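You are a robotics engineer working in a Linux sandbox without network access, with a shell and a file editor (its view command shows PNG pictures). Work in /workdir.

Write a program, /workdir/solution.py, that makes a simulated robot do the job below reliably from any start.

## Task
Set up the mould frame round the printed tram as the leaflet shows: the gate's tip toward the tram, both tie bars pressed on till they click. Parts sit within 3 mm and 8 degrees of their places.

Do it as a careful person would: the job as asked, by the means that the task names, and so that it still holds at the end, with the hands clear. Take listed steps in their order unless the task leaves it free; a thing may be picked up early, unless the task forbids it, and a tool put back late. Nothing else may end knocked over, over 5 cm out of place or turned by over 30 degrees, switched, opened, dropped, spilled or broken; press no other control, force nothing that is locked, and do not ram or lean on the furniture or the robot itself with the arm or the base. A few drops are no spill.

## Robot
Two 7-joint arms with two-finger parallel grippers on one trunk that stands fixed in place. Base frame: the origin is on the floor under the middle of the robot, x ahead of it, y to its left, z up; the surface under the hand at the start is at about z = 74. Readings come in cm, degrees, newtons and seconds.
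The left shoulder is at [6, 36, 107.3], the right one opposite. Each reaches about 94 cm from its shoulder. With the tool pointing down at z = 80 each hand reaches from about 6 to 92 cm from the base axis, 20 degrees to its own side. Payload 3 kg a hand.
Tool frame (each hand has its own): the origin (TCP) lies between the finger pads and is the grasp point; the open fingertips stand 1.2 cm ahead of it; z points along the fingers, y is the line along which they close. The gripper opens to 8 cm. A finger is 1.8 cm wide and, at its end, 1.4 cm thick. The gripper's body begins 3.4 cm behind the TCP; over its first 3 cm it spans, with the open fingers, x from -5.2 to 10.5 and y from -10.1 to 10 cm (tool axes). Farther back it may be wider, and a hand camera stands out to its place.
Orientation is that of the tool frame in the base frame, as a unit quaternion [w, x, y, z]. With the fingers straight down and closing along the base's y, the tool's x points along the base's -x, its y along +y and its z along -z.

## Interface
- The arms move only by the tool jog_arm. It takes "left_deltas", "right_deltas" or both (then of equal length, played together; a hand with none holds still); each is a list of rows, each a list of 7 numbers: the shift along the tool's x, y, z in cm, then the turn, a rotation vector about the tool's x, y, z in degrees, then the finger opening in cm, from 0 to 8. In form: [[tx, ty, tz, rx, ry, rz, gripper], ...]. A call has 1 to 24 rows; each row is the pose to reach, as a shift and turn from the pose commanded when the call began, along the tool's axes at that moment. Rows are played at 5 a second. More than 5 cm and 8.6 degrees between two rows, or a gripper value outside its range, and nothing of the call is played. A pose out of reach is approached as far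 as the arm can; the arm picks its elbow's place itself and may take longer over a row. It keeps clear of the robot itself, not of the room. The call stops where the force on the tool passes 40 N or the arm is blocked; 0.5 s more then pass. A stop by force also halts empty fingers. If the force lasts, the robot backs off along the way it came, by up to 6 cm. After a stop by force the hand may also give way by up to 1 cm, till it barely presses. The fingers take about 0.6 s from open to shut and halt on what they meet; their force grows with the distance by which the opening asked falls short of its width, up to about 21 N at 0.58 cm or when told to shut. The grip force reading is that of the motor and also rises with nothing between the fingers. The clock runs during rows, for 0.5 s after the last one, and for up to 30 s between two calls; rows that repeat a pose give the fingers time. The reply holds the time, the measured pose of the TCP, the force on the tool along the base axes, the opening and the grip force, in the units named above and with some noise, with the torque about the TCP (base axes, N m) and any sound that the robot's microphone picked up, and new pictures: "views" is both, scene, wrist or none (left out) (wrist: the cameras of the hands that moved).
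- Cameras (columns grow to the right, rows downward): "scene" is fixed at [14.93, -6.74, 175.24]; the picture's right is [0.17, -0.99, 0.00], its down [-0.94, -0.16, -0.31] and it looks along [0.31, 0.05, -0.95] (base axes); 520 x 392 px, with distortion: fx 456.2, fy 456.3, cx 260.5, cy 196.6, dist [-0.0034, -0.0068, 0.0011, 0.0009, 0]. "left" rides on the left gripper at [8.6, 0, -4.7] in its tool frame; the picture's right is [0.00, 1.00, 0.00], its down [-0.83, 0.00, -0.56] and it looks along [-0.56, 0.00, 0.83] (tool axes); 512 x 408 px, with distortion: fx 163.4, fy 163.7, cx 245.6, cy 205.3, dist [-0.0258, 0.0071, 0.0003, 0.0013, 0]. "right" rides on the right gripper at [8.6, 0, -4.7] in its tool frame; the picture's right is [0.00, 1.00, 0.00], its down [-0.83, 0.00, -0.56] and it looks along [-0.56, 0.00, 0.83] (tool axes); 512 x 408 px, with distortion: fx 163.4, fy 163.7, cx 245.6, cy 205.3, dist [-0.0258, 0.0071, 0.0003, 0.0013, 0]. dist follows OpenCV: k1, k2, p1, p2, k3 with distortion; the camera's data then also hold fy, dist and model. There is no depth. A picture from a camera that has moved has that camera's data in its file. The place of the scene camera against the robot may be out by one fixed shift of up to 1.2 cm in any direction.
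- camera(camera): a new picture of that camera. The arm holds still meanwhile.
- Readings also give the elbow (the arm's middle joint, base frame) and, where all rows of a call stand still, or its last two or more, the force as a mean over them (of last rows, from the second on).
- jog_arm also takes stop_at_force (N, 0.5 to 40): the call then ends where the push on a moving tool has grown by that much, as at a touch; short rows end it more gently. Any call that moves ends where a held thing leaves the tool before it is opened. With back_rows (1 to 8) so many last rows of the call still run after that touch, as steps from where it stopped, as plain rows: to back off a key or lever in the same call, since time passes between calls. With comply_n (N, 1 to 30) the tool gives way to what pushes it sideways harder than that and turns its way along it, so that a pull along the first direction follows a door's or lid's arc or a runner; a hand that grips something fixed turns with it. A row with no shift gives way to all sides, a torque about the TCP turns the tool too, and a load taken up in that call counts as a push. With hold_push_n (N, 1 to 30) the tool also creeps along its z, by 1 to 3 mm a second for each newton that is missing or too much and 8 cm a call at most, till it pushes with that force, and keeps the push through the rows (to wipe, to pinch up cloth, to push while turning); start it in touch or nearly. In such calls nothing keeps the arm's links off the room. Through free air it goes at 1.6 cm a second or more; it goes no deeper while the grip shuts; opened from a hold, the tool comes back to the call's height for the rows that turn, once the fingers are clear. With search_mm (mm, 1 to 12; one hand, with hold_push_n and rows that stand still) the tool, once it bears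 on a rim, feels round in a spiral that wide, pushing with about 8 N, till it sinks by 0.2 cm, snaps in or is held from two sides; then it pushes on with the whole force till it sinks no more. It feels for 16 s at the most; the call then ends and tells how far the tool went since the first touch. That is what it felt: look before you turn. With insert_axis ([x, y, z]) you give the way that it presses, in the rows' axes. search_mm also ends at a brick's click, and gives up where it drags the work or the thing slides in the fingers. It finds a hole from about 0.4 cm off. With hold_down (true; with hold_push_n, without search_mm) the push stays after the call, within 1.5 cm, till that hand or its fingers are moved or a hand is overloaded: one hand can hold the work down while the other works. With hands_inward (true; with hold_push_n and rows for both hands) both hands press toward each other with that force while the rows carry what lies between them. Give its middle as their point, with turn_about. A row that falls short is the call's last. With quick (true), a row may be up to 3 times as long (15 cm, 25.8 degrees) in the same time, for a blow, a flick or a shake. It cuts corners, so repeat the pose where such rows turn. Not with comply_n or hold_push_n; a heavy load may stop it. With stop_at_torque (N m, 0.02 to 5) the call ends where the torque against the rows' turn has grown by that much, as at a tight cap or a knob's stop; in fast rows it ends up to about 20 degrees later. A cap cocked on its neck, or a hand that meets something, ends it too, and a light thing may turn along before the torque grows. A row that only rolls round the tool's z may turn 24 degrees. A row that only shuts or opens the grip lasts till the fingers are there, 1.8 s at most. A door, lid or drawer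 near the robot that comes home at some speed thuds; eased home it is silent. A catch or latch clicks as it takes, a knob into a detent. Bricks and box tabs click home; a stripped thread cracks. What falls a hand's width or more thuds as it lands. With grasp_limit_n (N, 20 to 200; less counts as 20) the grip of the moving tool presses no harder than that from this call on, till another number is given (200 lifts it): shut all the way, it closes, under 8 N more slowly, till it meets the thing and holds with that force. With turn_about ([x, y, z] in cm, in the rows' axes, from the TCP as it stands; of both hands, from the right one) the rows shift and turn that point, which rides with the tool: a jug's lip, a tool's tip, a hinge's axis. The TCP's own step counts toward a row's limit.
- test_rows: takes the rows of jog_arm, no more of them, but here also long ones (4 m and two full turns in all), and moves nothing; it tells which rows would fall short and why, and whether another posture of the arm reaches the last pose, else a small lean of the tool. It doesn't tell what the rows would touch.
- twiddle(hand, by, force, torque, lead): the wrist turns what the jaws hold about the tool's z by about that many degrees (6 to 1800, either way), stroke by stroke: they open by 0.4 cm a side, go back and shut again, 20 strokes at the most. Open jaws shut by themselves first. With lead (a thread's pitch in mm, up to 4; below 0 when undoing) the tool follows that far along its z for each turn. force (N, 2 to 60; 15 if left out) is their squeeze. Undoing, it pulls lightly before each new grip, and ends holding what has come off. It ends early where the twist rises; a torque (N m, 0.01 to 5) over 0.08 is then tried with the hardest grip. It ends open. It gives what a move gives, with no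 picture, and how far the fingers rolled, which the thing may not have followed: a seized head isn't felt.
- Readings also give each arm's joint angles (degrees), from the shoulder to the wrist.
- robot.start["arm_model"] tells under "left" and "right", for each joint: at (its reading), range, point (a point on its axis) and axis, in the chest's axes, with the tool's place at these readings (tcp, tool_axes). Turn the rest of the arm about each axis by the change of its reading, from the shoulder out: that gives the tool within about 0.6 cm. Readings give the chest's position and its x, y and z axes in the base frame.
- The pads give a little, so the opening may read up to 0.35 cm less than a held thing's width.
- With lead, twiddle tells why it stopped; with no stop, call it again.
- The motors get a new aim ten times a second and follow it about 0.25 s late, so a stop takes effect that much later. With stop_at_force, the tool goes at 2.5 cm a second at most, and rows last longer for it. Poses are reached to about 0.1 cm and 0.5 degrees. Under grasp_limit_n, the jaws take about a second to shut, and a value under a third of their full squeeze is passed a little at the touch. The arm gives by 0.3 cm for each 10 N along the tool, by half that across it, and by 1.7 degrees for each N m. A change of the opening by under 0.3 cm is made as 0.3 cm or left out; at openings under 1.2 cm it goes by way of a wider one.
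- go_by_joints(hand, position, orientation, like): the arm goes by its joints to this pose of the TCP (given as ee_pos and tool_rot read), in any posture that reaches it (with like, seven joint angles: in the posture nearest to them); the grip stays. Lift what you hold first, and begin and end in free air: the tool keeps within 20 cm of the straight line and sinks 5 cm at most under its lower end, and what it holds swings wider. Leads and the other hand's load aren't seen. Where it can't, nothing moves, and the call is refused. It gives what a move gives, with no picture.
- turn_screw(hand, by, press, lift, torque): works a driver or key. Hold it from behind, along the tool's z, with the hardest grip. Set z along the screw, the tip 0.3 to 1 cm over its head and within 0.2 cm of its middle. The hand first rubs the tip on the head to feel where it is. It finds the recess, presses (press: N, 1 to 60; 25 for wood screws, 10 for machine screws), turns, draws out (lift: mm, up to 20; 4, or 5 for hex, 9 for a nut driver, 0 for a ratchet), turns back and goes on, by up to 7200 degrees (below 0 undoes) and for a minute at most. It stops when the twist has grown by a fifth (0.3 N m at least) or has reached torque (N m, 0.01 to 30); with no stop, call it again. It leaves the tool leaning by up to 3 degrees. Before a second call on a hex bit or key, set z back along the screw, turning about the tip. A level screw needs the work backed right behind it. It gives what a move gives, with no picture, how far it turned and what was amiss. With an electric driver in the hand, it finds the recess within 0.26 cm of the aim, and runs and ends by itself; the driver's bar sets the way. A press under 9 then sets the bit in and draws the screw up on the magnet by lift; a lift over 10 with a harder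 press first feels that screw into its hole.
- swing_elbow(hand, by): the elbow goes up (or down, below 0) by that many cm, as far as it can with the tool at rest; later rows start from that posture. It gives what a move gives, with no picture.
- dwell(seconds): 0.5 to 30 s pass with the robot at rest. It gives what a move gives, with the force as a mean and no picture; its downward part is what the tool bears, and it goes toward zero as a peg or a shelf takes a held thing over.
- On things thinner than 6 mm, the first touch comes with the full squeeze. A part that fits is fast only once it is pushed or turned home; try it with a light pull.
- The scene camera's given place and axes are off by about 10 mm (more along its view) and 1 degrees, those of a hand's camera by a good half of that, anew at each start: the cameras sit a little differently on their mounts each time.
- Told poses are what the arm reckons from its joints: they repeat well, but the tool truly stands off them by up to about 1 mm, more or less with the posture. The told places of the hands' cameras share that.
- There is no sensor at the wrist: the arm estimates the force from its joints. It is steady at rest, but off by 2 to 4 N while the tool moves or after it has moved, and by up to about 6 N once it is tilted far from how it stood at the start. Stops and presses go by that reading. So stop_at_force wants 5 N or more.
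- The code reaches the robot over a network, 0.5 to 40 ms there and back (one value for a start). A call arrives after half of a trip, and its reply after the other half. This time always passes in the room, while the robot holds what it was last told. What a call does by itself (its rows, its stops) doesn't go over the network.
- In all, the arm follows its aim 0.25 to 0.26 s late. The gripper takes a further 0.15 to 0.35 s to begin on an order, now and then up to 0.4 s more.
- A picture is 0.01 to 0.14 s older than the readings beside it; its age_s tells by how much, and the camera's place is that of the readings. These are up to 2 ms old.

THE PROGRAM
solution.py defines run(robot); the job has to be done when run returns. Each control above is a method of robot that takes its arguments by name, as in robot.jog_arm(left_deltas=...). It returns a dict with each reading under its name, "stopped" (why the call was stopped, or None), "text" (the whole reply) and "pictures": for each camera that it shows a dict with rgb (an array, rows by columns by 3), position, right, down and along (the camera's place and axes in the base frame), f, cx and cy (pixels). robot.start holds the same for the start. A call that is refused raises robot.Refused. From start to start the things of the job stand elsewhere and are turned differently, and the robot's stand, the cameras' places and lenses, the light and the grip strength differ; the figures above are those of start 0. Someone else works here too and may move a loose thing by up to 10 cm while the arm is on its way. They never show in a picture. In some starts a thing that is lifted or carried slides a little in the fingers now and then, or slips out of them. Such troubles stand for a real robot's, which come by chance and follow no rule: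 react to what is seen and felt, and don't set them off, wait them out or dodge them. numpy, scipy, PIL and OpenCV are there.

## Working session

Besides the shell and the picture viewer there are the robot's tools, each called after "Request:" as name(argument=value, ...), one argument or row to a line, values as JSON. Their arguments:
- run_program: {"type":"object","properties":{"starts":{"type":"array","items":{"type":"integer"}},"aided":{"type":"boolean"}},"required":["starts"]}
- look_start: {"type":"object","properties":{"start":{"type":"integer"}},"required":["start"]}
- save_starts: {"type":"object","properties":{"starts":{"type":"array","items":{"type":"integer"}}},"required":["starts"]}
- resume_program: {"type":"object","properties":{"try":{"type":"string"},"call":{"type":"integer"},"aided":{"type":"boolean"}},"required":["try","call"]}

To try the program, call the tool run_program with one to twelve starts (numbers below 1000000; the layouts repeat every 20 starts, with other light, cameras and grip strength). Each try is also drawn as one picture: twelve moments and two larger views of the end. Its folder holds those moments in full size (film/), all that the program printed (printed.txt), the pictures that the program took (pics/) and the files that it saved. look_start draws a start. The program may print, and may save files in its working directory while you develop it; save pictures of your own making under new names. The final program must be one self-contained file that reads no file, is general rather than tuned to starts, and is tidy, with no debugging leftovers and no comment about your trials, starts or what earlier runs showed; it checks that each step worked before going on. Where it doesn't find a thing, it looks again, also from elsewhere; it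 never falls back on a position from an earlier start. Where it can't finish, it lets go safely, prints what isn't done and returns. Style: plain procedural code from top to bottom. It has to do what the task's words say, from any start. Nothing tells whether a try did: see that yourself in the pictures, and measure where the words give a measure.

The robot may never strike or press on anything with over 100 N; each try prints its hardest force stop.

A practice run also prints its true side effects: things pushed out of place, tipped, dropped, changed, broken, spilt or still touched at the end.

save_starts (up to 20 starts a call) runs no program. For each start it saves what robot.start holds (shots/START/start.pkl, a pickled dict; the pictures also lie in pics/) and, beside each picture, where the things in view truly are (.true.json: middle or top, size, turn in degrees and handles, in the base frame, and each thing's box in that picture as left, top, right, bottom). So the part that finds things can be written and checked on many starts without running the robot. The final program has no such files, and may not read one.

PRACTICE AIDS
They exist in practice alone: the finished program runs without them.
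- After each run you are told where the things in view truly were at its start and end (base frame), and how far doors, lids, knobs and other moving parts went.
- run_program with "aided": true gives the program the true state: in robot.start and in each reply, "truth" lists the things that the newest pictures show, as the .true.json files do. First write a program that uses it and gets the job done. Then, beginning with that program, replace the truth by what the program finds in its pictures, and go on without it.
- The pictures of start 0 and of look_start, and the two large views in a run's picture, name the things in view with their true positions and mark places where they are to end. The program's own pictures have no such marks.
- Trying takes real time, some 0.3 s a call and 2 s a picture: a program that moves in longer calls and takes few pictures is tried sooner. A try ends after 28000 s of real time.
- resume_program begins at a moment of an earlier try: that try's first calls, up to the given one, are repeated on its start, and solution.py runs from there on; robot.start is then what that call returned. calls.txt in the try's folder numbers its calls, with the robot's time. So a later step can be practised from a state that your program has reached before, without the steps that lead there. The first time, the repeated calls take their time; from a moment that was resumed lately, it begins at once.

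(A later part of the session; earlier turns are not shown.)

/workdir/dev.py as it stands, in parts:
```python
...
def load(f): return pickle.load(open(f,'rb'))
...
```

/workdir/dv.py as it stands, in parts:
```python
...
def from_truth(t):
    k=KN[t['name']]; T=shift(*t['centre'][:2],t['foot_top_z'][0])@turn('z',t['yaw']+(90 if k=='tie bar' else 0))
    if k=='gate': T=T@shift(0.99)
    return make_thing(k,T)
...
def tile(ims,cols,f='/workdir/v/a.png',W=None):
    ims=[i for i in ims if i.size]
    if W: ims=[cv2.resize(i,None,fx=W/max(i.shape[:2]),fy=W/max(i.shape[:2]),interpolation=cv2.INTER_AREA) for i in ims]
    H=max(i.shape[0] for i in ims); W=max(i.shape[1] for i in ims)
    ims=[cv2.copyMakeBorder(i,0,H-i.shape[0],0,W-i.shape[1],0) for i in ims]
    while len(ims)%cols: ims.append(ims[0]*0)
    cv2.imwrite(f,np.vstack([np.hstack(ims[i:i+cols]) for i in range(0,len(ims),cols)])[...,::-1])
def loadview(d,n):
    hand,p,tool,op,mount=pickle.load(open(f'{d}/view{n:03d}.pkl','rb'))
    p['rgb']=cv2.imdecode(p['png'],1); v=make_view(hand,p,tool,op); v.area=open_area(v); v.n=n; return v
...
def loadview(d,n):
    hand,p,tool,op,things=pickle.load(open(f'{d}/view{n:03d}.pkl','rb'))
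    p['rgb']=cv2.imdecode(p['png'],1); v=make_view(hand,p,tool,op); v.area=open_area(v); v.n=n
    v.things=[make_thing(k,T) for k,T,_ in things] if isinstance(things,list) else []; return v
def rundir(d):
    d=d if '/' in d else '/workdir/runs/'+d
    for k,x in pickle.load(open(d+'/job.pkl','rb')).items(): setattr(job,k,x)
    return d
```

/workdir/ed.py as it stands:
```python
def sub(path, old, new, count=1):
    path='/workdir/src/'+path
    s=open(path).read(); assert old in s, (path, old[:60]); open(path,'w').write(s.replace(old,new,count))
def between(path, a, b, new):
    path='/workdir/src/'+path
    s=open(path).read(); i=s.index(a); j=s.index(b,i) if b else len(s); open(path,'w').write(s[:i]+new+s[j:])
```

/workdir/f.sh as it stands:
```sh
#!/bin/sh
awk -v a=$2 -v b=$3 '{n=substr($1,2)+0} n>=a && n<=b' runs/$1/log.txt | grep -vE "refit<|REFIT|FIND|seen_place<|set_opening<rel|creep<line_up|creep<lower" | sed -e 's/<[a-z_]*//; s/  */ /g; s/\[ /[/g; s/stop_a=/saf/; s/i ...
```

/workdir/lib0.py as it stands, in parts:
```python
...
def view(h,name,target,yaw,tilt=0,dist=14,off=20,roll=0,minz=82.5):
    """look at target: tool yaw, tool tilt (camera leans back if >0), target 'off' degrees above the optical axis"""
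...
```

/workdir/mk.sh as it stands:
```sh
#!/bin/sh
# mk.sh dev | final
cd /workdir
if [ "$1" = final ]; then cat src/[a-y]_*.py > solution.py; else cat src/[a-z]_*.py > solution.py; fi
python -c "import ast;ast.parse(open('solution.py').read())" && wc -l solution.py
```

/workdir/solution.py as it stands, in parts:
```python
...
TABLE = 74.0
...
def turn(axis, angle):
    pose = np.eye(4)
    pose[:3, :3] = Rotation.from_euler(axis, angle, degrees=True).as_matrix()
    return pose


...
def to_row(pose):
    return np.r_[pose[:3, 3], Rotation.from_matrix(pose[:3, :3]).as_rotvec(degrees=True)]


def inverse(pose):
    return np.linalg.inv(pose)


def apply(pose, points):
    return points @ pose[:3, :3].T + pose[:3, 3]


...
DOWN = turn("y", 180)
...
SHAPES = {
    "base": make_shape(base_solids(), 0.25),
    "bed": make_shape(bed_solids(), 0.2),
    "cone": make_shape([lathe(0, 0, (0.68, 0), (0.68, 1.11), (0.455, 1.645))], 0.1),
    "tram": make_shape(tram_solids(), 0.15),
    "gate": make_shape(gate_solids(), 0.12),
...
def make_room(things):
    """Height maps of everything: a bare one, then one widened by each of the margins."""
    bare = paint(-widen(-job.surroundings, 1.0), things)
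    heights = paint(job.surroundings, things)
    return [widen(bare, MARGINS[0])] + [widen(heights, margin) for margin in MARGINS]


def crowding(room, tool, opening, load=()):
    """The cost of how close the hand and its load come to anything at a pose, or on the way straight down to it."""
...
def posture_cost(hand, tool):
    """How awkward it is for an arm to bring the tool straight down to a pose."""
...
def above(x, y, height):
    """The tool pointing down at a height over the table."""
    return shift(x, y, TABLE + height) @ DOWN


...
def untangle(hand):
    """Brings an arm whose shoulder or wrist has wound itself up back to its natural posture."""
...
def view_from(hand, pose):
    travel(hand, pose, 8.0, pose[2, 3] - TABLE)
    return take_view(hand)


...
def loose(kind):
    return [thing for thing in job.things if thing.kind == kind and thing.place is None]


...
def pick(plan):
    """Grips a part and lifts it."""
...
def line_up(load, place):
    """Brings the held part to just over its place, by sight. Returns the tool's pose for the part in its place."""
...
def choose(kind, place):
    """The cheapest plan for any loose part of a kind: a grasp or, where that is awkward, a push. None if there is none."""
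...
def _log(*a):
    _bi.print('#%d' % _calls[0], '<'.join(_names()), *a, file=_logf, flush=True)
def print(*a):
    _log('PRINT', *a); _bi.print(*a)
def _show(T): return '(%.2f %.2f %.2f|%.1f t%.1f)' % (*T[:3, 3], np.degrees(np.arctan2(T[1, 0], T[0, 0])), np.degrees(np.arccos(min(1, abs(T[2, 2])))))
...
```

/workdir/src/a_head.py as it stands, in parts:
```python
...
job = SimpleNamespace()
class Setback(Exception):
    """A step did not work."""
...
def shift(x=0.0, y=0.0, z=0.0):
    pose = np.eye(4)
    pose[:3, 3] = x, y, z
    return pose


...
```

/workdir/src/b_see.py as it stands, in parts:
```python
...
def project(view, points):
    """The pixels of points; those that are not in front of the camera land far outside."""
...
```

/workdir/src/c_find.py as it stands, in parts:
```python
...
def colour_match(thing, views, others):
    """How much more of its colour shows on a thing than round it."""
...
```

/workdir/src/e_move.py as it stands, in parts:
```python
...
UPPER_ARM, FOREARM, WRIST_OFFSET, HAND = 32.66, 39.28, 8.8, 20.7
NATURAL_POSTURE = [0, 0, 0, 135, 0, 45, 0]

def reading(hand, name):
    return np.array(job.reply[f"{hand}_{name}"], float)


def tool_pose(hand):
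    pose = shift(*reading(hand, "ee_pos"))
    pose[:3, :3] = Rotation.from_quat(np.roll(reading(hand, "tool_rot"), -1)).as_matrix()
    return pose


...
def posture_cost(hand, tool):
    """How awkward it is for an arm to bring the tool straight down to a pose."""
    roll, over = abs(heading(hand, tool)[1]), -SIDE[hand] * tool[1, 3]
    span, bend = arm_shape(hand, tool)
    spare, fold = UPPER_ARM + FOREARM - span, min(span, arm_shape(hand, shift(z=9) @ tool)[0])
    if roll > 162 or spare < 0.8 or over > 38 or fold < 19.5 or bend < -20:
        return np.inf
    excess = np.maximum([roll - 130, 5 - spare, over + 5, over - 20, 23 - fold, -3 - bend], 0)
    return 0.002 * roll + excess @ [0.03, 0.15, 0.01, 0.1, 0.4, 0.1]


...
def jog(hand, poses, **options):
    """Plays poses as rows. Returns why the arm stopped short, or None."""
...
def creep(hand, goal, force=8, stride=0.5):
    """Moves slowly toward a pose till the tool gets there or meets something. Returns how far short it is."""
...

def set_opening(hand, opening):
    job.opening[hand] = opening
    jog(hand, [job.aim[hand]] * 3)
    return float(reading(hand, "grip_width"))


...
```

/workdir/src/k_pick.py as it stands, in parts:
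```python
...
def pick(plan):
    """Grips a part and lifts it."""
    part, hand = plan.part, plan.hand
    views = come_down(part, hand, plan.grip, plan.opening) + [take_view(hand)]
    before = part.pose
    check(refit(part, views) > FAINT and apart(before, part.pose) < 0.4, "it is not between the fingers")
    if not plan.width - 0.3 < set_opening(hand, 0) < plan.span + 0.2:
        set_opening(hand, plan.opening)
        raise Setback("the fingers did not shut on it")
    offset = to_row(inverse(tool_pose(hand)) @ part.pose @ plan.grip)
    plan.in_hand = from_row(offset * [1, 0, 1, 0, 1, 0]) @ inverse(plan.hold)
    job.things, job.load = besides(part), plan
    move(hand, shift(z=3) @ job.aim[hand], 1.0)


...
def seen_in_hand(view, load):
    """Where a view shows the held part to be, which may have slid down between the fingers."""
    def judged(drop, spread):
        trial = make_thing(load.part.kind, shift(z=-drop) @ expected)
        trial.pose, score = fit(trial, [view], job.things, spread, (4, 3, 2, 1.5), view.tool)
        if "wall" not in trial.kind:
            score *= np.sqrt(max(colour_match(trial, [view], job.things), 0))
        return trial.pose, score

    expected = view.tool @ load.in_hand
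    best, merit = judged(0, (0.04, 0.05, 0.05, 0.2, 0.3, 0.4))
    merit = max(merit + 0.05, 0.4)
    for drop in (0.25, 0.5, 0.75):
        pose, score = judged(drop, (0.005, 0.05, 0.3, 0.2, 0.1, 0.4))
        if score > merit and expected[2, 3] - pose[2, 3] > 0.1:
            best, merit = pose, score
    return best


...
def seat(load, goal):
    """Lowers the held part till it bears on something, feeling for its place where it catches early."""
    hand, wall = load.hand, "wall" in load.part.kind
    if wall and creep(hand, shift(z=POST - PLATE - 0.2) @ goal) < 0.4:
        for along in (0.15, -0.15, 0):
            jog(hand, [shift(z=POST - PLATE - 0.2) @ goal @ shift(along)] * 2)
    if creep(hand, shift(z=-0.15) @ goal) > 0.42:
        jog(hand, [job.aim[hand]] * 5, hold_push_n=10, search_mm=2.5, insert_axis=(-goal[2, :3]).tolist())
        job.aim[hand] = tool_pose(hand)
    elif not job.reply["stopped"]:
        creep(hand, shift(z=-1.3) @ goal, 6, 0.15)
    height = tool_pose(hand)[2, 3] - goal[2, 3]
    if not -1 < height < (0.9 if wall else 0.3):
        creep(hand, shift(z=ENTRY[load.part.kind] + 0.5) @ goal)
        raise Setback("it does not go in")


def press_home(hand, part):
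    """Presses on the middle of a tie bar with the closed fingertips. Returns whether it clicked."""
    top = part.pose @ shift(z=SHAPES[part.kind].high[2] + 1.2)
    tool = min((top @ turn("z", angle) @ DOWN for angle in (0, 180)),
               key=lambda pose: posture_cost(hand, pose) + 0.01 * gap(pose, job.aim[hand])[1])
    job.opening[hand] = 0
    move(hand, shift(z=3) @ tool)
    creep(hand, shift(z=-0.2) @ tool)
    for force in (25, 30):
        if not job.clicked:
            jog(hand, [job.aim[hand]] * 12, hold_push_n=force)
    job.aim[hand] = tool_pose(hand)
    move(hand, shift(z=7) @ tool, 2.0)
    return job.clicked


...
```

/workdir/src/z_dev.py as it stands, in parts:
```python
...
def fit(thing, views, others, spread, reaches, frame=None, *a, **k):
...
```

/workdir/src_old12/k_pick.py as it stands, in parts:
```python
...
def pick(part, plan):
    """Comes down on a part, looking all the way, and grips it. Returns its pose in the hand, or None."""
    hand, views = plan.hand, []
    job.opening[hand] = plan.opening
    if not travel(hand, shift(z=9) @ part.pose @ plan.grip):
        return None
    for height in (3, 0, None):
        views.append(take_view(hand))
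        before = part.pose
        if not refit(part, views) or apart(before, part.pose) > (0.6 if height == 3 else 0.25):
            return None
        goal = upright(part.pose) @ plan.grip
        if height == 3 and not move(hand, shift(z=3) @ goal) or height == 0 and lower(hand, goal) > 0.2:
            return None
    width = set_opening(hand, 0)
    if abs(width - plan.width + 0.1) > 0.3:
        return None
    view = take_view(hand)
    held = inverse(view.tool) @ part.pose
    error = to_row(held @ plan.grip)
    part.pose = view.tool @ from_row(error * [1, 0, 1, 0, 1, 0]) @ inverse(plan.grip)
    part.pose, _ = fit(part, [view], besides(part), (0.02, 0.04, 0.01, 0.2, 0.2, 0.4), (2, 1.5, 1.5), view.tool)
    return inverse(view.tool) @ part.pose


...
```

```bash
cd /workdir; awk '/^#9[678] /{p=1} /^#99 /{p=0} p' runs/017_start68/raw.txt | grep -vE "^left|chest|elbow|joint|torque|tool_rot" | cut -c1-330; grep -h "search=" runs/017_start{58,59,68}/log.txt | grep -v "it sank" | sed 's/  */ /g' | cut -c1-330; ./f.sh 017_start67 226 262 | grep -E "CHOOSE|jog|PRINT|UNT" | cut -c1-250; grep -h "SLID" runs/017_*/log.txt | sed -e 's/<[a-z_]*//; s/  */ /g; s/\[ /[/g' | cut -d' ' -f4- | cut -c1-110
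```

```text
#96 jog_arm time: 156.4
right_ee_pos: [47.71, 1.59, 76.64]
right_wrist_force: [0.0, 1.3, 5.3]
right_mean force: [-0.63, 0.02, 4.51]
right_grip_width: 5.68
right_grasp_force: 40.7
the right tool went since the first touch: [-0.01, 0.07, -0.05]
#97 jog_arm time: 157.4
right_ee_pos: [47.79, 1.36, 76.41]
right_wrist_force: [-1.9, -0.9, -1.8]
right_mean force: [-0.4, 0.54, 6.46]
right_grip_width: 6.38
right_grasp_force: 0.0
stops so far: 1, the hardest at 40 N
stopped in row 2 (right hand): the force on the tool passed its limit at 40 N (the readings are from after the stop); the commanded pose is now the measured one
#98 jog_arm time: 158.9
right_ee_pos: [47.77, 1.35, 83.41]
right_wrist_force: [-0.8, 1.6, -1.3]
right_grip_width: 6.38
right_grasp_force: 0.0
stops so far: 1, the hardest at 40 N
#273 seat<put_in jog l hold_p=10 search=2.5 (54.68 0.00 80.49|87.7 t0.6) miss [-0.03 0. -0.03] F [0.8 0.8 8.9] w0.32 ['the left tool went since the first touch: [-0.03, 0.0, -0.02]']
#360 seat<put_in jog l hold_p=10 search=2.5 (52.92 12.28 82.08|179.4 t9.4) miss [ 0.07 -0.01 -0.44] F [-0.1 0.3 6.7] w1.76 ['the left tool went since the first touch: [0.01, 0.01, -0.01]']
#96 seat<put_in jog r hold_p=10 search=2.5 (47.71 1.59 76.64|-90.8 t0.8) miss [-0.02 0.07 -0.57] F [0. 1.3 5.3] w5.68 ['the right tool went since the first touch: [-0.01, 0.07, -0.05]']
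#280 seat<put_in jog l hold_p=10 search=2.5 (44.62 -1.97 80.27|91.2 t29.7) miss [-0.01 0.07 -5.05] F [ 1.3 -3.1 7.4] w0.32 ['the left tool went since the first touch: [0.0, 0.09, -0.01]']
#230 set_opening jog r (35.14 -36.85 75.85|-53.0 t0.4) miss [0. -0.03 -0.04] F [0.9 -0.4 0.3] w1.76 
#232 move jog r (35.17 -36.78 78.89|-53.0 t0.4) miss [0.03 0.03 -7.11] F [-1.9 0.3 -0.8] w1.76 ["right hand out of reach, approached as far as the arm
#233 move jog r (35.16 -36.78 78.89|-53.0 t0.4) miss [0.02 0.03 -7.11] F [-1.9 0.5 -0.8] w1.76 ["right hand out of reach, approached as far as the arm
#234 move jog r (35.16 -36.78 78.89|-53.0 t0.4) miss [0.02 0.03 -7.11] F [-1.9 0.2 -0.7] w1.76 ["right hand out of reach, approached as far as the arm
#234 fill PRINT gate: the arm fell short of its aim
#238 creep jog r saf6 (54.97 -24.98 75.85|-135.1 t0.3) miss [-0.03 0.02 0.25] F [-0.1 0.8 -1. ] w1.76 TOUCH 
#243 look_again UNTANGLE r [11. -26. 0. 141. 0. 65. 11.] 
#249 fill CHOOSE gate (55.04 -24.93 73.99|-135.0 t0.1) right cost 0.4 grip (0.00 0.00 1.90|-0.0 t0.0) open 3.2 
#249 fill UNTANGLE r [17. -5. 6. 136. 1. 49. 23.] 
#252 fill PRINT gate: it is not where it was seen
#252 look_again UNTANGLE r [10. 18. 2. 137. -2. 25. -30.] 
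#259 fill CHOOSE gate (54.71 -34.17 74.01|-143.6 t0.1) right cost 3.7 grip (0.00 0.00 1.90|30.0 t0.0) open 4.5 RELAY 
#259 fill UNTANGLE r [13. -5. 10. 136. 1. 49. 22.] 
fit131 short wall v81 H0 0.94 [0.01 0.01 0.03] H1 1.00 [-0.04 0.23 -0. ] SLID [-0.04 0.23 -0. ]
fit137 long wall v63 H0 0.69 [0.01 -0.01 -0.24] H1 0.85 [0. 0.43 -0.01] SLID [0. 0.43 -0.01]
fit157 short wall v75 H0 0.93 [0.01 0.06 0.01] H1 0.99 [-0.13 0.31 -0. ] SLID [-0.13 0.31 -0. ]
fit125 short wall v75 H0 0.82 [0.01 -0.07 -0.02] H1 0.93 [-0.04 0.35 -0. ] SLID [-0.04 0.35 -0. ]
fit179 short wall v119 H0 0.91 [0.01 -0.01 0.23] H1 0.97 [-0.09 0.23 0. ] SLID [-0.09 0.23 0. ]
fit129 short wall v80 H0 0.75 [0.01 -0.08 -0.18] H1 0.87 [-0.09 0.36 0. ] SLID [-0.09 0.36 0. ]
fit147 tie bar v89 H0 0.23 [0.01 -0.05 -0.22] H1 0.67 [0.13 0.33 -0. ] SLID [0.13 0.33 -0. ]
fit149 tie bar v90 H0 0.68 [0.02 -0.02 0.04] H1 0.76 [0.04 0.13 -0. ] SLID [0.04 0.13 -0. ]
fit133 short wall v80 H0 0.87 [0.01 -0.04 -0. ] H1 0.96 [-0.13 0.44 0.01] SLID [-0.13 0.44 0.01]
```

```bash
cd /workdir; awk '/^#22[6-9] |^#23[0-7] /{p=1} /^#238 /{p=0} p' runs/017_start67/raw.txt | grep -E "^#|right_ee|right_joint|reach" | sed 's/right hand out of reach, approached as far as the arm can//' | paste -s | sed 's/#/\n#/g' | cut -c1-300; grep -E "CHOOSE gate|OPEN_SPOT" runs/017_start67/log.txt | cut -c1-160
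```

```text
#226 jog_arm time: 324.1	right_ee_pos: [35.14, -36.85, 82.87]	right_joint angles: [46.8, -9.5, -59.8, 173.1, -35.6, 14.3, -104.9]	
#227 jog_arm time: 325.9	right_ee_pos: [35.17, -36.81, 80.79]	right_joint angles: [96.4, -1.6, -102.6, 173.7, -14.2, 6.2, -119.1]	: row 5 (row 5: joint 4 at its end (1 is at the shoulder); short by 0.4 cm and 0.0 degrees)	
#228 jog_arm time: 328.8	right_ee_pos: [35.15, -36.86, 75.85]	right_joint angles: [138.5, -19.3, -159.2, 161.2, -83.1, 6.7, -65.8]	
#229 camera taken	
#230 jog_arm time: 330.2	right_ee_pos: [35.14, -36.85, 75.85]	right_joint angles: [139.0, -19.2, -159.6, 161.0, -85.0, 6.8, -63.8]	
#231 jog_arm time: 331.7	right_ee_pos: [35.17, -36.78, 78.9]	right_joint angles: [125.8, -10.5, -143.7, 167.7, -61.5, 7.3, -84.1]	
#232 jog_arm time: 332.5	right_ee_pos: [35.17, -36.78, 78.89]	right_joint angles: [125.8, -10.5, -143.8, 167.7, -61.6, 7.3, -84.1]	: row 1 (row 1: the arm would meet the robot's body; short by 3.6 cm and 0.0 degrees)	
#233 jog_arm time: 333.2	right_ee_pos: [35.16, -36.78, 78.89]	right_joint angles: [125.8, -10.5, -143.8, 167.7, -61.6, 7.3, -84.1]	: row 1 (row 1: the arm would meet the robot's body; short by 3.6 cm and 0.0 degrees)	
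#234 jog_arm time: 334.0	right_ee_pos: [35.16, -36.78, 78.89]	right_joint angles: [125.8, -10.5, -143.8, 167.7, -61.6, 7.3, -84.1]	: row 1 (row 1: the arm would meet the robot's body; short by 3.6 cm and 0.0 degrees)	
#235 jog_arm time: 336.0	right_ee_pos: [35.15, -36.85, 79.98]	right_joint angles: [133.1, -4.3, -144.4, 172.3, -32.2, 4.8, -106.3]	
#236 jog_arm time: 338.9	right_ee_pos: [54.93, -24.96, 79.97]	right_joint angles: [141.7, -33.9, -134.0, 132.6, -48.5, 32.1, 0.8]	
#237 jog_arm time: 339.8	right_ee_pos: [55.01, -25.02, 78.4]	right_joint angles: [141.3, -37.5, -134.3, 131.4, -53.6, 32.5, 4.4]
#65 set_down<fill OPEN_SPOT (39.00 -23.00 74.00|-45.0 t0.0) 
#180 set_down<fill OPEN_SPOT (37.00 11.00 74.00|-90.0 t0.0) 
#220 fill<run CHOOSE gate (35.19 -36.81 74.03|-53.0 t0.3) right cost 1.8 grip (0.00 0.00 1.90|-0.0 t0.0) open 3.2  
#234 set_down<fill OPEN_SPOT (55.00 -25.00 74.00|-135.0 t0.0) 
#249 fill<run CHOOSE gate (55.04 -24.93 73.99|-135.0 t0.1) right cost 0.4 grip (0.00 0.00 1.90|-0.0 t0.0) open 3.2  
#259 fill<run CHOOSE gate (54.71 -34.17 74.01|-143.6 t0.1) right cost 3.7 grip (0.00 0.00 1.90|30.0 t0.0) open 4.5 RELAY 
#267 set_down<fill OPEN_SPOT (55.00 -23.00 74.00|-135.0 t0.0) 
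#280 fill<run CHOOSE gate (55.02 -22.75 73.97|-160.9 t0.0) right cost 3.7 grip (0.00 0.00 1.90|30.0 t0.0) open 4.5 RELAY 
#288 set_down<fill OPEN_SPOT (55.00 -23.00 74.00|-135.0 t0.0) 
#333 fill<run CHOOSE gate (55.13 -22.95 73.96|-158.6 t0.2) right cost 1.9 grip (0.00 0.00 1.90|-0.0 t0.0) open 3.2  
```

```bash
cd /workdir; python - <<'E'
from ed import *
sub('e_move.py','''5 - spare, over + 5, over - 20, 23 - fold, -3 - bend], 0)
    return 0.002 * roll + excess @ [0.03, 0.15, 0.01, 0.1, 0.4, 0.1]''','''5 - spare, over + 5, over - 20, 22.5 - fold, -3 - bend], 0)
    return 0.002 * roll + excess @ [0.03, 0.15, 0.01, 0.1, 1.0, 0.1]''')
sub('e_move.py','def set_opening','''def bear_down(hand, force, seconds, **options):
    """Pushes with a force for a while, then takes the strain off the arm again."""
    stopped = jog(hand, [job.aim[hand]] * int(5 * seconds), hold_push_n=force, **options)
    here = tool_pose(hand)
    if not stopped:
        job.aim[hand] = shift(z=-GIVE * reading(hand, "wrist_force")[2]) @ here
        jog(hand, [here] * 2)


def set_opening''')
sub('e_move.py','NATURAL_POSTURE =','GIVE = 0.03  # cm for each newton\nNATURAL_POSTURE =')
sub('k_pick.py','''    if creep(hand, shift(z=-0.15) @ goal) > 0.42:
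        jog(hand, [job.aim[hand]] * 5, hold_push_n=10, search_mm=2.5, insert_axis=(-goal[2, :3]).tolist())
        job.aim[hand] = tool_pose(hand)
''','''    if creep(hand, shift(z=-0.15) @ goal) > home + 0.15:
        bear_down(hand, 10, 1, search_mm=2.5, insert_axis=(-goal[2, :3]).tolist())
''')
sub('k_pick.py','''    if wall and creep(''','''    home = 1.2 if wall else 0.3  # a wall's slide in the fingers does not show
    if wall and creep(''')
sub('k_pick.py','(0.9 if wall else 0.3)','home')
sub('k_pick.py','''            jog(hand, [job.aim[hand]] * 12, hold_push_n=force)
    job.aim[hand] = tool_pose(hand)
''','''            bear_down(hand, force, 2.4)
''')
sub('k_pick.py','''        trial.pose, score = fit(trial, [view], job.things, spread, (4, 3, 2, 1.5), view.tool)
        if "wall" not in trial.kind:
            score *= np.sqrt(max(colour_match(trial, [view], job.things), 0))
        return trial.pose, score
''','''        trial.pose, support = fit(trial, [view], job.things, spread, (4, 3, 2, 1.5), view.tool)
        return trial.pose, support * np.sqrt(max(colour_match(trial, [view], job.things), 0))
''')
sub('k_pick.py','for drop in (0.25, 0.5, 0.75):','for drop in (0.25, 0.5, 0.75) if "wall" not in load.part.kind else ():')
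sub('k_pick.py','''    if not plan.width - 0.3 < set_opening(hand, 0) < plan.span + 0.2:
        set_opening(hand, plan.opening)
        raise Setback("the fingers did not shut on it")
''','''    width = set_opening(hand, 0)
    if not plan.width - 0.3 < width < plan.span + 0.2:
        set_opening(hand, plan.opening)
        raise Setback("the fingers did not shut on it")
    if width > 0.6 * plan.width + 0.4 * plan.span:
        plan.hold = plan.grip
''')
E
for r in 013_start23 013_start30 014_start44 014_start52 015_start50 017_start68; do echo "== $r"; n=$(grep -m1 "slipped" runs/$r/log.txt | cut -d' ' -f1 | tr -d '#'); ./f.sh $r $((n-3)) $n | grep -E "jog" | cut -c1-150;  awk -v n="#$n" '$1==n{p=1;print;next} /^#/{p=0} p' runs/$r/raw.txt | grep -E "^#|stopped|heard" | cut -c1-120 | paste -s; grep -A40 "slipped" runs/$r/log.txt | grep -m1 CHOOSE | cut -c1-100; done
```

```text
== 013_start23
#65 set_opening jog r (65.25 -18.56 75.45|33.2 t0.1) miss [0.04 0.01 -0.03] F [-0.4 3.4 -0.2] w5.70 
#66 move jog r (65.25 -18.57 78.49|33.2 t0.2) miss [0.04 -0. 0.01] F [1.6 4.2 0.9] w4.55 the held thing left the tool; the commanded pose is now the m
#67 jog_arm time: 113.5
#75 fill<run CHOOSE bed (66.45 -17.76 74.01|33.0 t0.3) right cost 2.1 grip (-1.50 0.00 1.45|-0.0 t0.
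== 013_start30
#68 move jog r (60.47 -21.22 87.99|-49.9 t0.3) miss [0.53 0.72 -0.01] F [-1. 1.3 1.3] w1.23 the held thing left the tool; the commanded pose is now th
#69 jog_arm time: 111.1
#76 fill<run CHOOSE bed (62.47 -20.71 74.04|121.6 t0.1) right cost 1.7 grip (-3.00 0.00 1.45|-0.0 t0
== 014_start44

== 014_start52
#62 set_opening jog l (59.13 -1.09 75.55|129.0 t0.3) miss [-0.02 -0.03 0.06] F [-1.2 1.2 0.4] w6.30 
#65 jog_arm time: 90.5	stopped in row 6 (left hand): the held thing left the tool; the commanded pose is now the measured one
#72 fill<run CHOOSE bed (59.38 8.18 74.02|-58.9 t0.2) left cost 1.1 grip (-1.50 0.00 1.45|180.0 t0.0
== 015_start50
#85 set_opening jog r (61.10 -22.83 75.52|137.7 t0.2) miss [-0.04 0.04 0.04] F [-1.8 -0.4 4.7] w5.68 
#88 jog_arm time: 131.4	stopped in row 4 (right hand): the held thing left the tool; the commanded pose is now the measured one
#95 fill<run CHOOSE bed (60.29 -20.51 74.03|154.2 t0.3) right cost 0.3 grip (0.00 0.00 1.45|-0.0 t0.
== 017_start68
#64 set_opening jog r (58.00 -17.65 75.47|89.4 t0.3) miss [-0.02 -0.03 -0.05] F [-1.6 0.3 0.4] w5.68 
#66 jog_arm time: 97.0	stopped in row 3 (right hand): the held thing left the tool; the commanded pose is now the measured one
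#76 fill<run CHOOSE bed (57.92 -17.80 74.06|87.5 t0.2) right cost 1.9 grip (-1.50 0.00 1.45|-0.0 t0.
```

```bash
cd /workdir; mkdir -p hooks; cat > hooks/drop.py <<'E'

# ======== drop hook (development only)
_rng = np.random.default_rng(int(abs(1000 * np.sin(_tm.time()))))
_dropped = {}
_DROP = {'bed': 1, 'cone': 3, 'tram': 1, 'gate': 1, 'long wall': 2, 'short wall': 2, 'tie bar': 2}
_jog2 = jog
def jog(hand, poses, **o):
    load = job.load
    if load and load.hand == hand and not o and getattr(load, 'goal', None) is not None:
        kind = load.part.kind
        if not hasattr(load, 'rows'):
            want = _dropped.get(kind, 0) < _DROP.get(kind, 0) and job.__dict__.get('fresh', True)
            load.rows = int(_rng.integers(3, 20)) if want else 10 ** 6
        if load.rows < len(poses):
            k = load.rows; batch = poses[:k + 3][:22]
            rows = [[*map(float, to_row(inverse(job.aim[hand]) @ p)), 0.0 if i < k else min(load.width + 2, 8.0)] for i, p in enumerate(batch)]
            job.reply = job.robot.jog_arm(**{f"{hand}_deltas": rows})
            job.aim[hand] = batch[-1]; job.opening[hand] = 8.0
            _dropped[kind] = _dropped.get(kind, 0) + 1; job.fresh = False
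            job.load, job.focus = None, tool_pose(hand)[:2, 3]
            _log('DROP', kind, _show(tool_pose(hand)))
            raise Setback("it slipped out of the fingers")
        load.rows -= len(poses)
    return _jog2(hand, poses, **o)
_fill = fill
def fill(kind, place):
    job.fresh = True
    return _fill(kind, place)
E
cat > hooks/collect.py <<'E'

_cases = []
def fill(kind, place):
    job.fresh = True
    if not loose(kind): return True
    try:
        plan = choose(kind, place)
        if not plan or hasattr(plan, 'end'): return True
        untangle(plan.hand)
        pick(plan)
        plan.goal = job.things[0].pose @ place
        line_up(plan, place)
        plan.rows = 0; jog(plan.hand, [job.aim[plan.hand]] * 4)
    except Setback as e:
        print(kind, e)
        if 'slipped' not in str(e): return True
        try:
            x, y = job.focus; hand = "left" if y > 0 else "right"; untangle(hand)
            views = [view_from(hand, above(np.clip(x + dx, 36, 66), np.clip(y + dy, -42, 42), 26)) for dx, dy in ((-4, -8), (8, 0), (-4, 8))]
            names = {'bed': 'parting bed', 'cone': 'locating cone', 'tram': 'printed tram', 'gate': 'pouring gate', 'long wall': 'long mould wall', 'short wall': 'short mould wall', 'tie bar': 'tie bar'}
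            T = [t for v in views for t in _truth.get(v.n, []) if t['name'] == names[kind]]
            mids = [apply(t.pose, (SHAPES[kind].low + SHAPES[kind].high) / 2) for t in job.things if t.kind == kind] + [c[1]['centre'] for c in _cases if c[0] == kind]
            T = [t for t in T if all(np.linalg.norm(np.array(t['centre']) - m) > 1 for m in mids)]
            if not T: return True
            t = min(T, key=lambda t: np.hypot(t['centre'][0] - x, t['centre'][1] - y))
            close = []
            for angle in (0, 90, -90, 180):
                pose = shift(*t['centre'][:2], TABLE + 13) @ turn('z', angle) @ shift(-2) @ DOWN
                if posture_cost(hand, pose) < 3 and crowding(make_room(job.things), pose, 8) < 3: close.append(view_from(hand, pose))
            _cases.append((kind, t, [v.n for v in views], [v.n for v in close], (x, y)))
            _pk.dump(_cases, open('cases.pkl', 'wb'))
        except Setback as e: print('views', e)
    return True
E
./mk.sh dev; cat hooks/drop.py hooks/collect.py >> solution.py
```

```text
1496 solution.py
```

Request:
run_program(
  starts=[61,66,69],
  aided=true,
)

```text
start 61: the program ran to its end; ended at 508 s after 334 calls; force stops 0; side effects: none; picture: runs/018_start61/film.png
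truly, at the start (base frame, cm): parting bed middle [39.7, 8.8, 75.1], turned 15.0 degrees; printed tram middle [58.5, -16.5, 75.1], turned -91.0 degrees; pouring gate middle [39.1, -14.6, 74.9], turned -40.0 degrees; locating cone middle [69.2, -2.9, 74.8], turned -120.0 degrees; locating cone middle [54.3, -18.5, 74.8], turned -7.0 degrees; locating cone middle [42.0, -3.9, 74.8], turned 21.0 degrees; long mould wall middle [61.4, 26.8, 77.3], turned -123.0 degrees; long mould wall middle [57.6, 29.3, 77.3], turned -123.0 degrees; short mould wall middle [53.7, 31.8, 77.3], turned -123.0 degrees; short mould wall middle [49.8, 34.3, 77.3], turned -123.0 degrees; tie bar middle [40.2, 20.6, 74.6], turned 126.0 degrees; tie bar middle [58.9, -7.0, 74.6], turned 166.0 degrees; slotted block middle [55.6, 30.6, 74.9], turned -123.0 degrees; dust filter middle [51.8, -25.5, 75.0], turned 90.0 degrees; filter fan middle [44.8, -32.0, 75.0], turned -78.0 degrees; green plug middle [55.2, 50.7, 74.7], turned -90.0 degrees
truly, at the end (base frame, cm): parting bed middle [53.7, 10.8, 78.3], turned -84.0 degrees; printed tram middle [52.5, -7.4, 75.1], turned -69.0 degrees; pouring gate middle [49.0, 8.1, 76.1], turned 122.0 degrees; locating cone middle [69.2, -2.9, 74.8], turned -120.0 degrees; locating cone middle [49.8, -9.7, 74.8], turned -6.0 degrees; locating cone middle [49.8, 11.9, 76.0], turned -59.0 degrees; long mould wall middle [61.5, 19.7, 75.7], turned -17.0 degrees; long mould wall middle [56.6, 21.5, 76.1], turned -33.0 degrees; short mould wall middle [52.9, 15.9, 81.0], turned -150.0 degrees; short mould wall middle [49.9, 34.5, 77.3], turned -123.0 degrees; tie bar middle [44.1, 12.5, 74.6], turned 172.0 degrees; tie bar middle [58.9, -7.0, 74.6],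 turned 166.0 degrees; green lead middle [43.6, 54.0, 74.3]; yellow lead middle [43.6, 69.0, 74.3]; green plug middle [55.2, 57.3, 74.7], turned -90.0 degrees; filter chassis middle [51.8, -47.0, 75.0], turned -90.0 degrees
bed it slipped out of the fingers
cone it slipped out of the fingers
cone it is not where it was seen
cone it is not where it was seen
tram it slipped out of the fingers
gate it slipped out of the fingers
long wall it slipped out of the fingers
long wall it slipped out of the fingers
short wall it slipped out of the fingers
short wall it slipped out of the fingers
tie bar it slipped out of the fingers
tie bar it slipped out of the fingers
The mould frame is set up.

start 66: the program ran to its end; ended at 520 s after 329 calls; force stops 0; side effects: none; picture: runs/018_start66/film.png
truly, at the start (base frame, cm): parting bed middle [58.2, -23.6, 75.1], turned 175.0 degrees; printed tram middle [39.5, -12.7, 75.1], turned -22.0 degrees; pouring gate middle [39.0, 6.2, 74.9], turned 101.0 degrees; locating cone middle [45.4, -18.3, 74.8], turned 117.0 degrees; locating cone middle [33.2, -3.6, 74.8], turned -6.0 degrees; locating cone middle [55.7, 8.2, 74.8], turned 122.0 degrees; long mould wall middle [55.6, 18.0, 77.3], turned -121.0 degrees; long mould wall middle [51.6, 20.3, 77.3], turned -121.0 degrees; short mould wall middle [47.7, 22.7, 77.3], turned -121.0 degrees; short mould wall middle [43.7, 25.0, 77.3], turned -121.0 degrees; tie bar middle [59.5, -4.2, 74.6], turned -2.0 degrees; tie bar middle [63.9, 10.1, 74.6], turned -171.0 degrees; slotted block middle [49.6, 21.5, 74.9], turned -121.0 degrees; green plug middle [50.2, 40.7, 74.7], turned -90.0 degrees; filter housing middle [56.8, -41.5, 76.0], turned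 -95.0 degrees; dust filter middle [46.8, -35.5, 75.0], turned 90.0 degrees
truly, at the end (base frame, cm): parting bed middle [47.3, -10.4, 78.0], turned -76.0 degrees; printed tram middle [39.5, -12.7, 75.1], turned -22.0 degrees; pouring gate middle [40.0, 9.4, 74.9], turned 68.0 degrees; locating cone middle [45.4, -18.3, 74.8], turned 117.0 degrees; locating cone middle [41.7, 0.6, 74.8], turned -53.0 degrees; locating cone middle [53.8, -7.5, 74.7], turned 169.0 degrees; long mould wall middle [55.4, 9.3, 75.5], turned -45.0 degrees; long mould wall middle [48.2, 13.9, 74.9], turned -28.0 degrees; short mould wall middle [49.0, 16.4, 75.9], turned -104.0 degrees; short mould wall middle [35.3, 5.3, 76.7], turned -39.0 degrees; tie bar middle [48.8, -7.4, 82.1], turned -71.0 degrees; tie bar middle [52.4, 15.1, 77.2], turned -111.0 degrees; yellow lead middle [38.6, 59.0, 74.3]; filter chassis middle [46.8, -57.0, 75.0], turned -90.0 degrees; red lead middle [38.5, 74.0, 74.3]; green lead middle [38.6, 44.0, 74.3]
bed it slipped out of the fingers
cone the hand met something on its way down
cone it slipped out of the fingers
cone the hand met something on its way down
tram the hand met something on its way down
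gate it slipped out of the fingers
long wall it slipped out of the fingers
long wall it slipped out of the fingers
short wall it slipped out of the fingers
short wall it slipped out of the fingers
tie bar it slipped out of the fingers
tie bar it slipped out of the fingers
The mould frame is set up.

start 69: the program ran to its end; ended at 535 s after 350 calls; force stops 0; side effects: none; picture: runs/018_start69/film.png
truly, at the start (base frame, cm): parting bed middle [61.8, -7.7, 75.1], turned 81.0 degrees; printed tram middle [51.6, -22.3, 75.1], turned 9.0 degrees; pouring gate middle [66.6, 13.9, 74.9], turned 173.0 degrees; locating cone middle [35.1, 0.5, 74.8], turned 87.0 degrees; locating cone middle [45.6, -1.9, 74.8], turned 104.0 degrees; locating cone middle [38.6, -12.2, 74.8], turned -52.0 degrees; long mould wall middle [55.9, 25.6, 77.3], turned -91.0 degrees; long mould wall middle [51.3, 25.7, 77.3], turned -91.0 degrees; short mould wall middle [46.7, 25.8, 77.3], turned -91.0 degrees; short mould wall middle [42.1, 25.9, 77.3], turned -91.0 degrees; tie bar middle [45.2, 13.1, 74.6], turned 171.0 degrees; tie bar middle [44.8, 35.5, 74.6], turned -170.0 degrees; slotted block middle [49.0, 25.7, 74.9], turned -91.0 degrees; green plug middle [55.2, 45.7, 74.7], turned -90.0 degrees; green lead middle [43.6, 49.0, 74.3]; mould leaflet middle [84.4, 0.3, 87.3], turned -92.0 degrees
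truly, at the end (base frame, cm): parting bed middle [60.5, -7.6, 75.1], turned 79.0 degrees; printed tram middle [62.0, 5.5, 75.1], turned 119.0 degrees; pouring gate middle [60.7, 9.8, 74.9], turned 166.0 degrees; locating cone middle [54.2, -1.0, 75.9], turned -59.0 degrees; locating cone middle [44.9, 0.7, 74.8], turned 74.0 degrees; locating cone middle [38.5, -12.2, 74.8], turned -52.0 degrees; long mould wall middle [55.6, 25.5, 77.3], turned -92.0 degrees; long mould wall middle [51.0, 25.6, 77.3], turned -92.0 degrees; short mould wall middle [46.4, 26.3, 77.3], turned -91.0 degrees; short mould wall middle [45.3, -5.2, 74.9], turned 50.0 degrees; tie bar middle [52.8, 12.3, 81.2], turned 90.0 degrees; tie bar middle [44.5, 35.5, 74.6], turned -163.0 degrees; yellow lead middle [43.5, 64.0, 74.3]; green lead middle [43.6, 49.0, 74.3]; filter chassis middle [51.8, -52.0, 75.0], turned -90.0 degrees; red lead middle [43.5, 79.0, 74.3]
bed it slipped out of the fingers
cone it slipped out of the fingers
cone it slipped out of the fingers
cone it slipped out of the fingers
tram it slipped out of the fingers
gate the fingers did not shut on it
long wall it slipped out of the fingers
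long wall it slipped out of the fingers
short wall it slipped out of the fingers
short wall it slipped out of the fingers
tie bar it slipped out of the fingers
tie bar it slipped out of the fingers
The mould frame is set up.
```

```bash
cd /workdir; cat > t23.py <<'E'
from dv import *
ims=[]
for r in sys.argv[1:]:
    d=rundir(r)
    for i,(k,t,hi,cl,foc) in enumerate(pickle.load(open(d+'/cases.pkl','rb'))):
        c=np.array(t['centre']); print(r[-2:],i,k,c,'tilt',t.get('tilt'),t['foot_top_z'],'from focus %.1f'%np.hypot(*(c[:2]-foc)),len(cl))
        v=loadview(d,(cl or hi)[0]); u=project(v,c[None])[0].astype(int); R=70 if k in('bed','long wall') else 45
        im=cv2.copyMakeBorder(np.clip(v.image,0,255).astype(np.uint8),R,R,R,R,0)[u[1]:u[1]+2*R,u[0]:u[0]+2*R]
        im=cv2.resize(im,(190,190),interpolation=cv2.INTER_CUBIC); cv2.putText(im,'%s.%d %s'%(r[-2:],i,k),(2,12),0,0.42,(255,255,0),1); ims.append(im)
tile(ims,7)
E
python t23.py 018_start61 018_start66 018_start69
```

```text
61 0 bed [53.7 10.8 78.3] tilt 58 [75.2, 81.4] from focus 1.2 3
61 1 cone [49.8 11.9 76. ] tilt 0 [75.2, 76.9] from focus 3.1 3
61 2 tram [52.5 -7.4 75.1] tilt 0 [74.0, 76.2] from focus 4.5 3
61 3 gate [49.   8.1 76.1] tilt 0 [75.2, 77.1] from focus 4.8 3
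61 4 long wall [61.5 19.7 75.4] tilt 81 [74.0, 76.9] from focus 3.3 4
61 5 long wall [56.6 21.5 76.1] tilt 97 [75.4, 76.9] from focus 2.3 4
61 6 short wall [49.9 34.5 77.3] tilt 0 [74.8, 79.9] from focus 0.2 4
61 7 short wall [52.9 15.9 81. ] tilt 94 [80.3, 81.8] from focus 1.4 4
61 8 tie bar [44.1 12.5 74.6] tilt 0 [74.0, 75.3] from focus 5.8 3
61 9 tie bar [58.9 -7.  74.6] tilt 0 [74.0, 75.3] from focus 0.1 3
66 0 bed [ 47.3 -10.4  78.1] tilt 92 [73.8, 82.3] from focus 8.6 3
66 1 cone [41.7  0.6 74.8] tilt 0 [74.0, 75.7] from focus 2.8 3
66 2 gate [40.   9.4 74.9] tilt 0 [74.0, 75.9] from focus 5.0 3
66 3 long wall [57.4 12.7 75.5] tilt 95 [74.0, 77.1] from focus 4.1 4
66 4 long wall [48.3 13.9 74.9] tilt 83 [74.0, 75.8] from focus 1.9 3
66 5 short wall [35.3  5.3 76.7] tilt 90 [74.0, 79.4] from focus 11.7 3
66 6 short wall [49.  16.4 75.9] tilt 87 [75.0, 76.7] from focus 1.8 4
66 7 tie bar [48.8 -7.4 82.1] tilt 13 [81.0, 83.2] from focus 0.1 3
66 8 tie bar [52.4 15.1 77.2] tilt 169 [75.7, 78.6] from focus 10.3 4
69 0 bed [60.5 -7.6 75.1] tilt 0 [74.0, 76.3] from focus 1.3 3
69 1 cone [ 38.5 -12.2  74.8] tilt 0 [74.0, 75.7] from focus 0.1 3
69 2 cone [53.   0.  75.9] tilt 90 [75.0, 76.8] from focus 9.9 3
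69 3 cone [45.7 -1.7 74.8] tilt 0 [74.0, 75.7] from focus 0.4 3
69 4 tram [62.   5.5 75.1] tilt 180 [74.0, 76.1] from focus 9.5 3
69 5 long wall [51.3 25.7 77.3] tilt 0 [74.8, 79.9] from focus 0.2 4
69 6 long wall [55.6 25.5 77.3] tilt 5 [74.8, 79.9] from focus 0.1 4
69 7 short wall [45.3 -5.2 74.9] tilt 85 [74.0, 75.9] from focus 8.2 3
69 8 short wall [46.4 26.3 77.3] tilt 0 [74.8, 79.9] from focus 0.6 4
69 9 tie bar [44.5 35.5 74.6] tilt 0 [74.0, 75.3] from focus 1.0 4
69 10 tie bar [52.8 12.3 81.2] tilt 0 [80.5, 81.8] from focus 2.9 3
```

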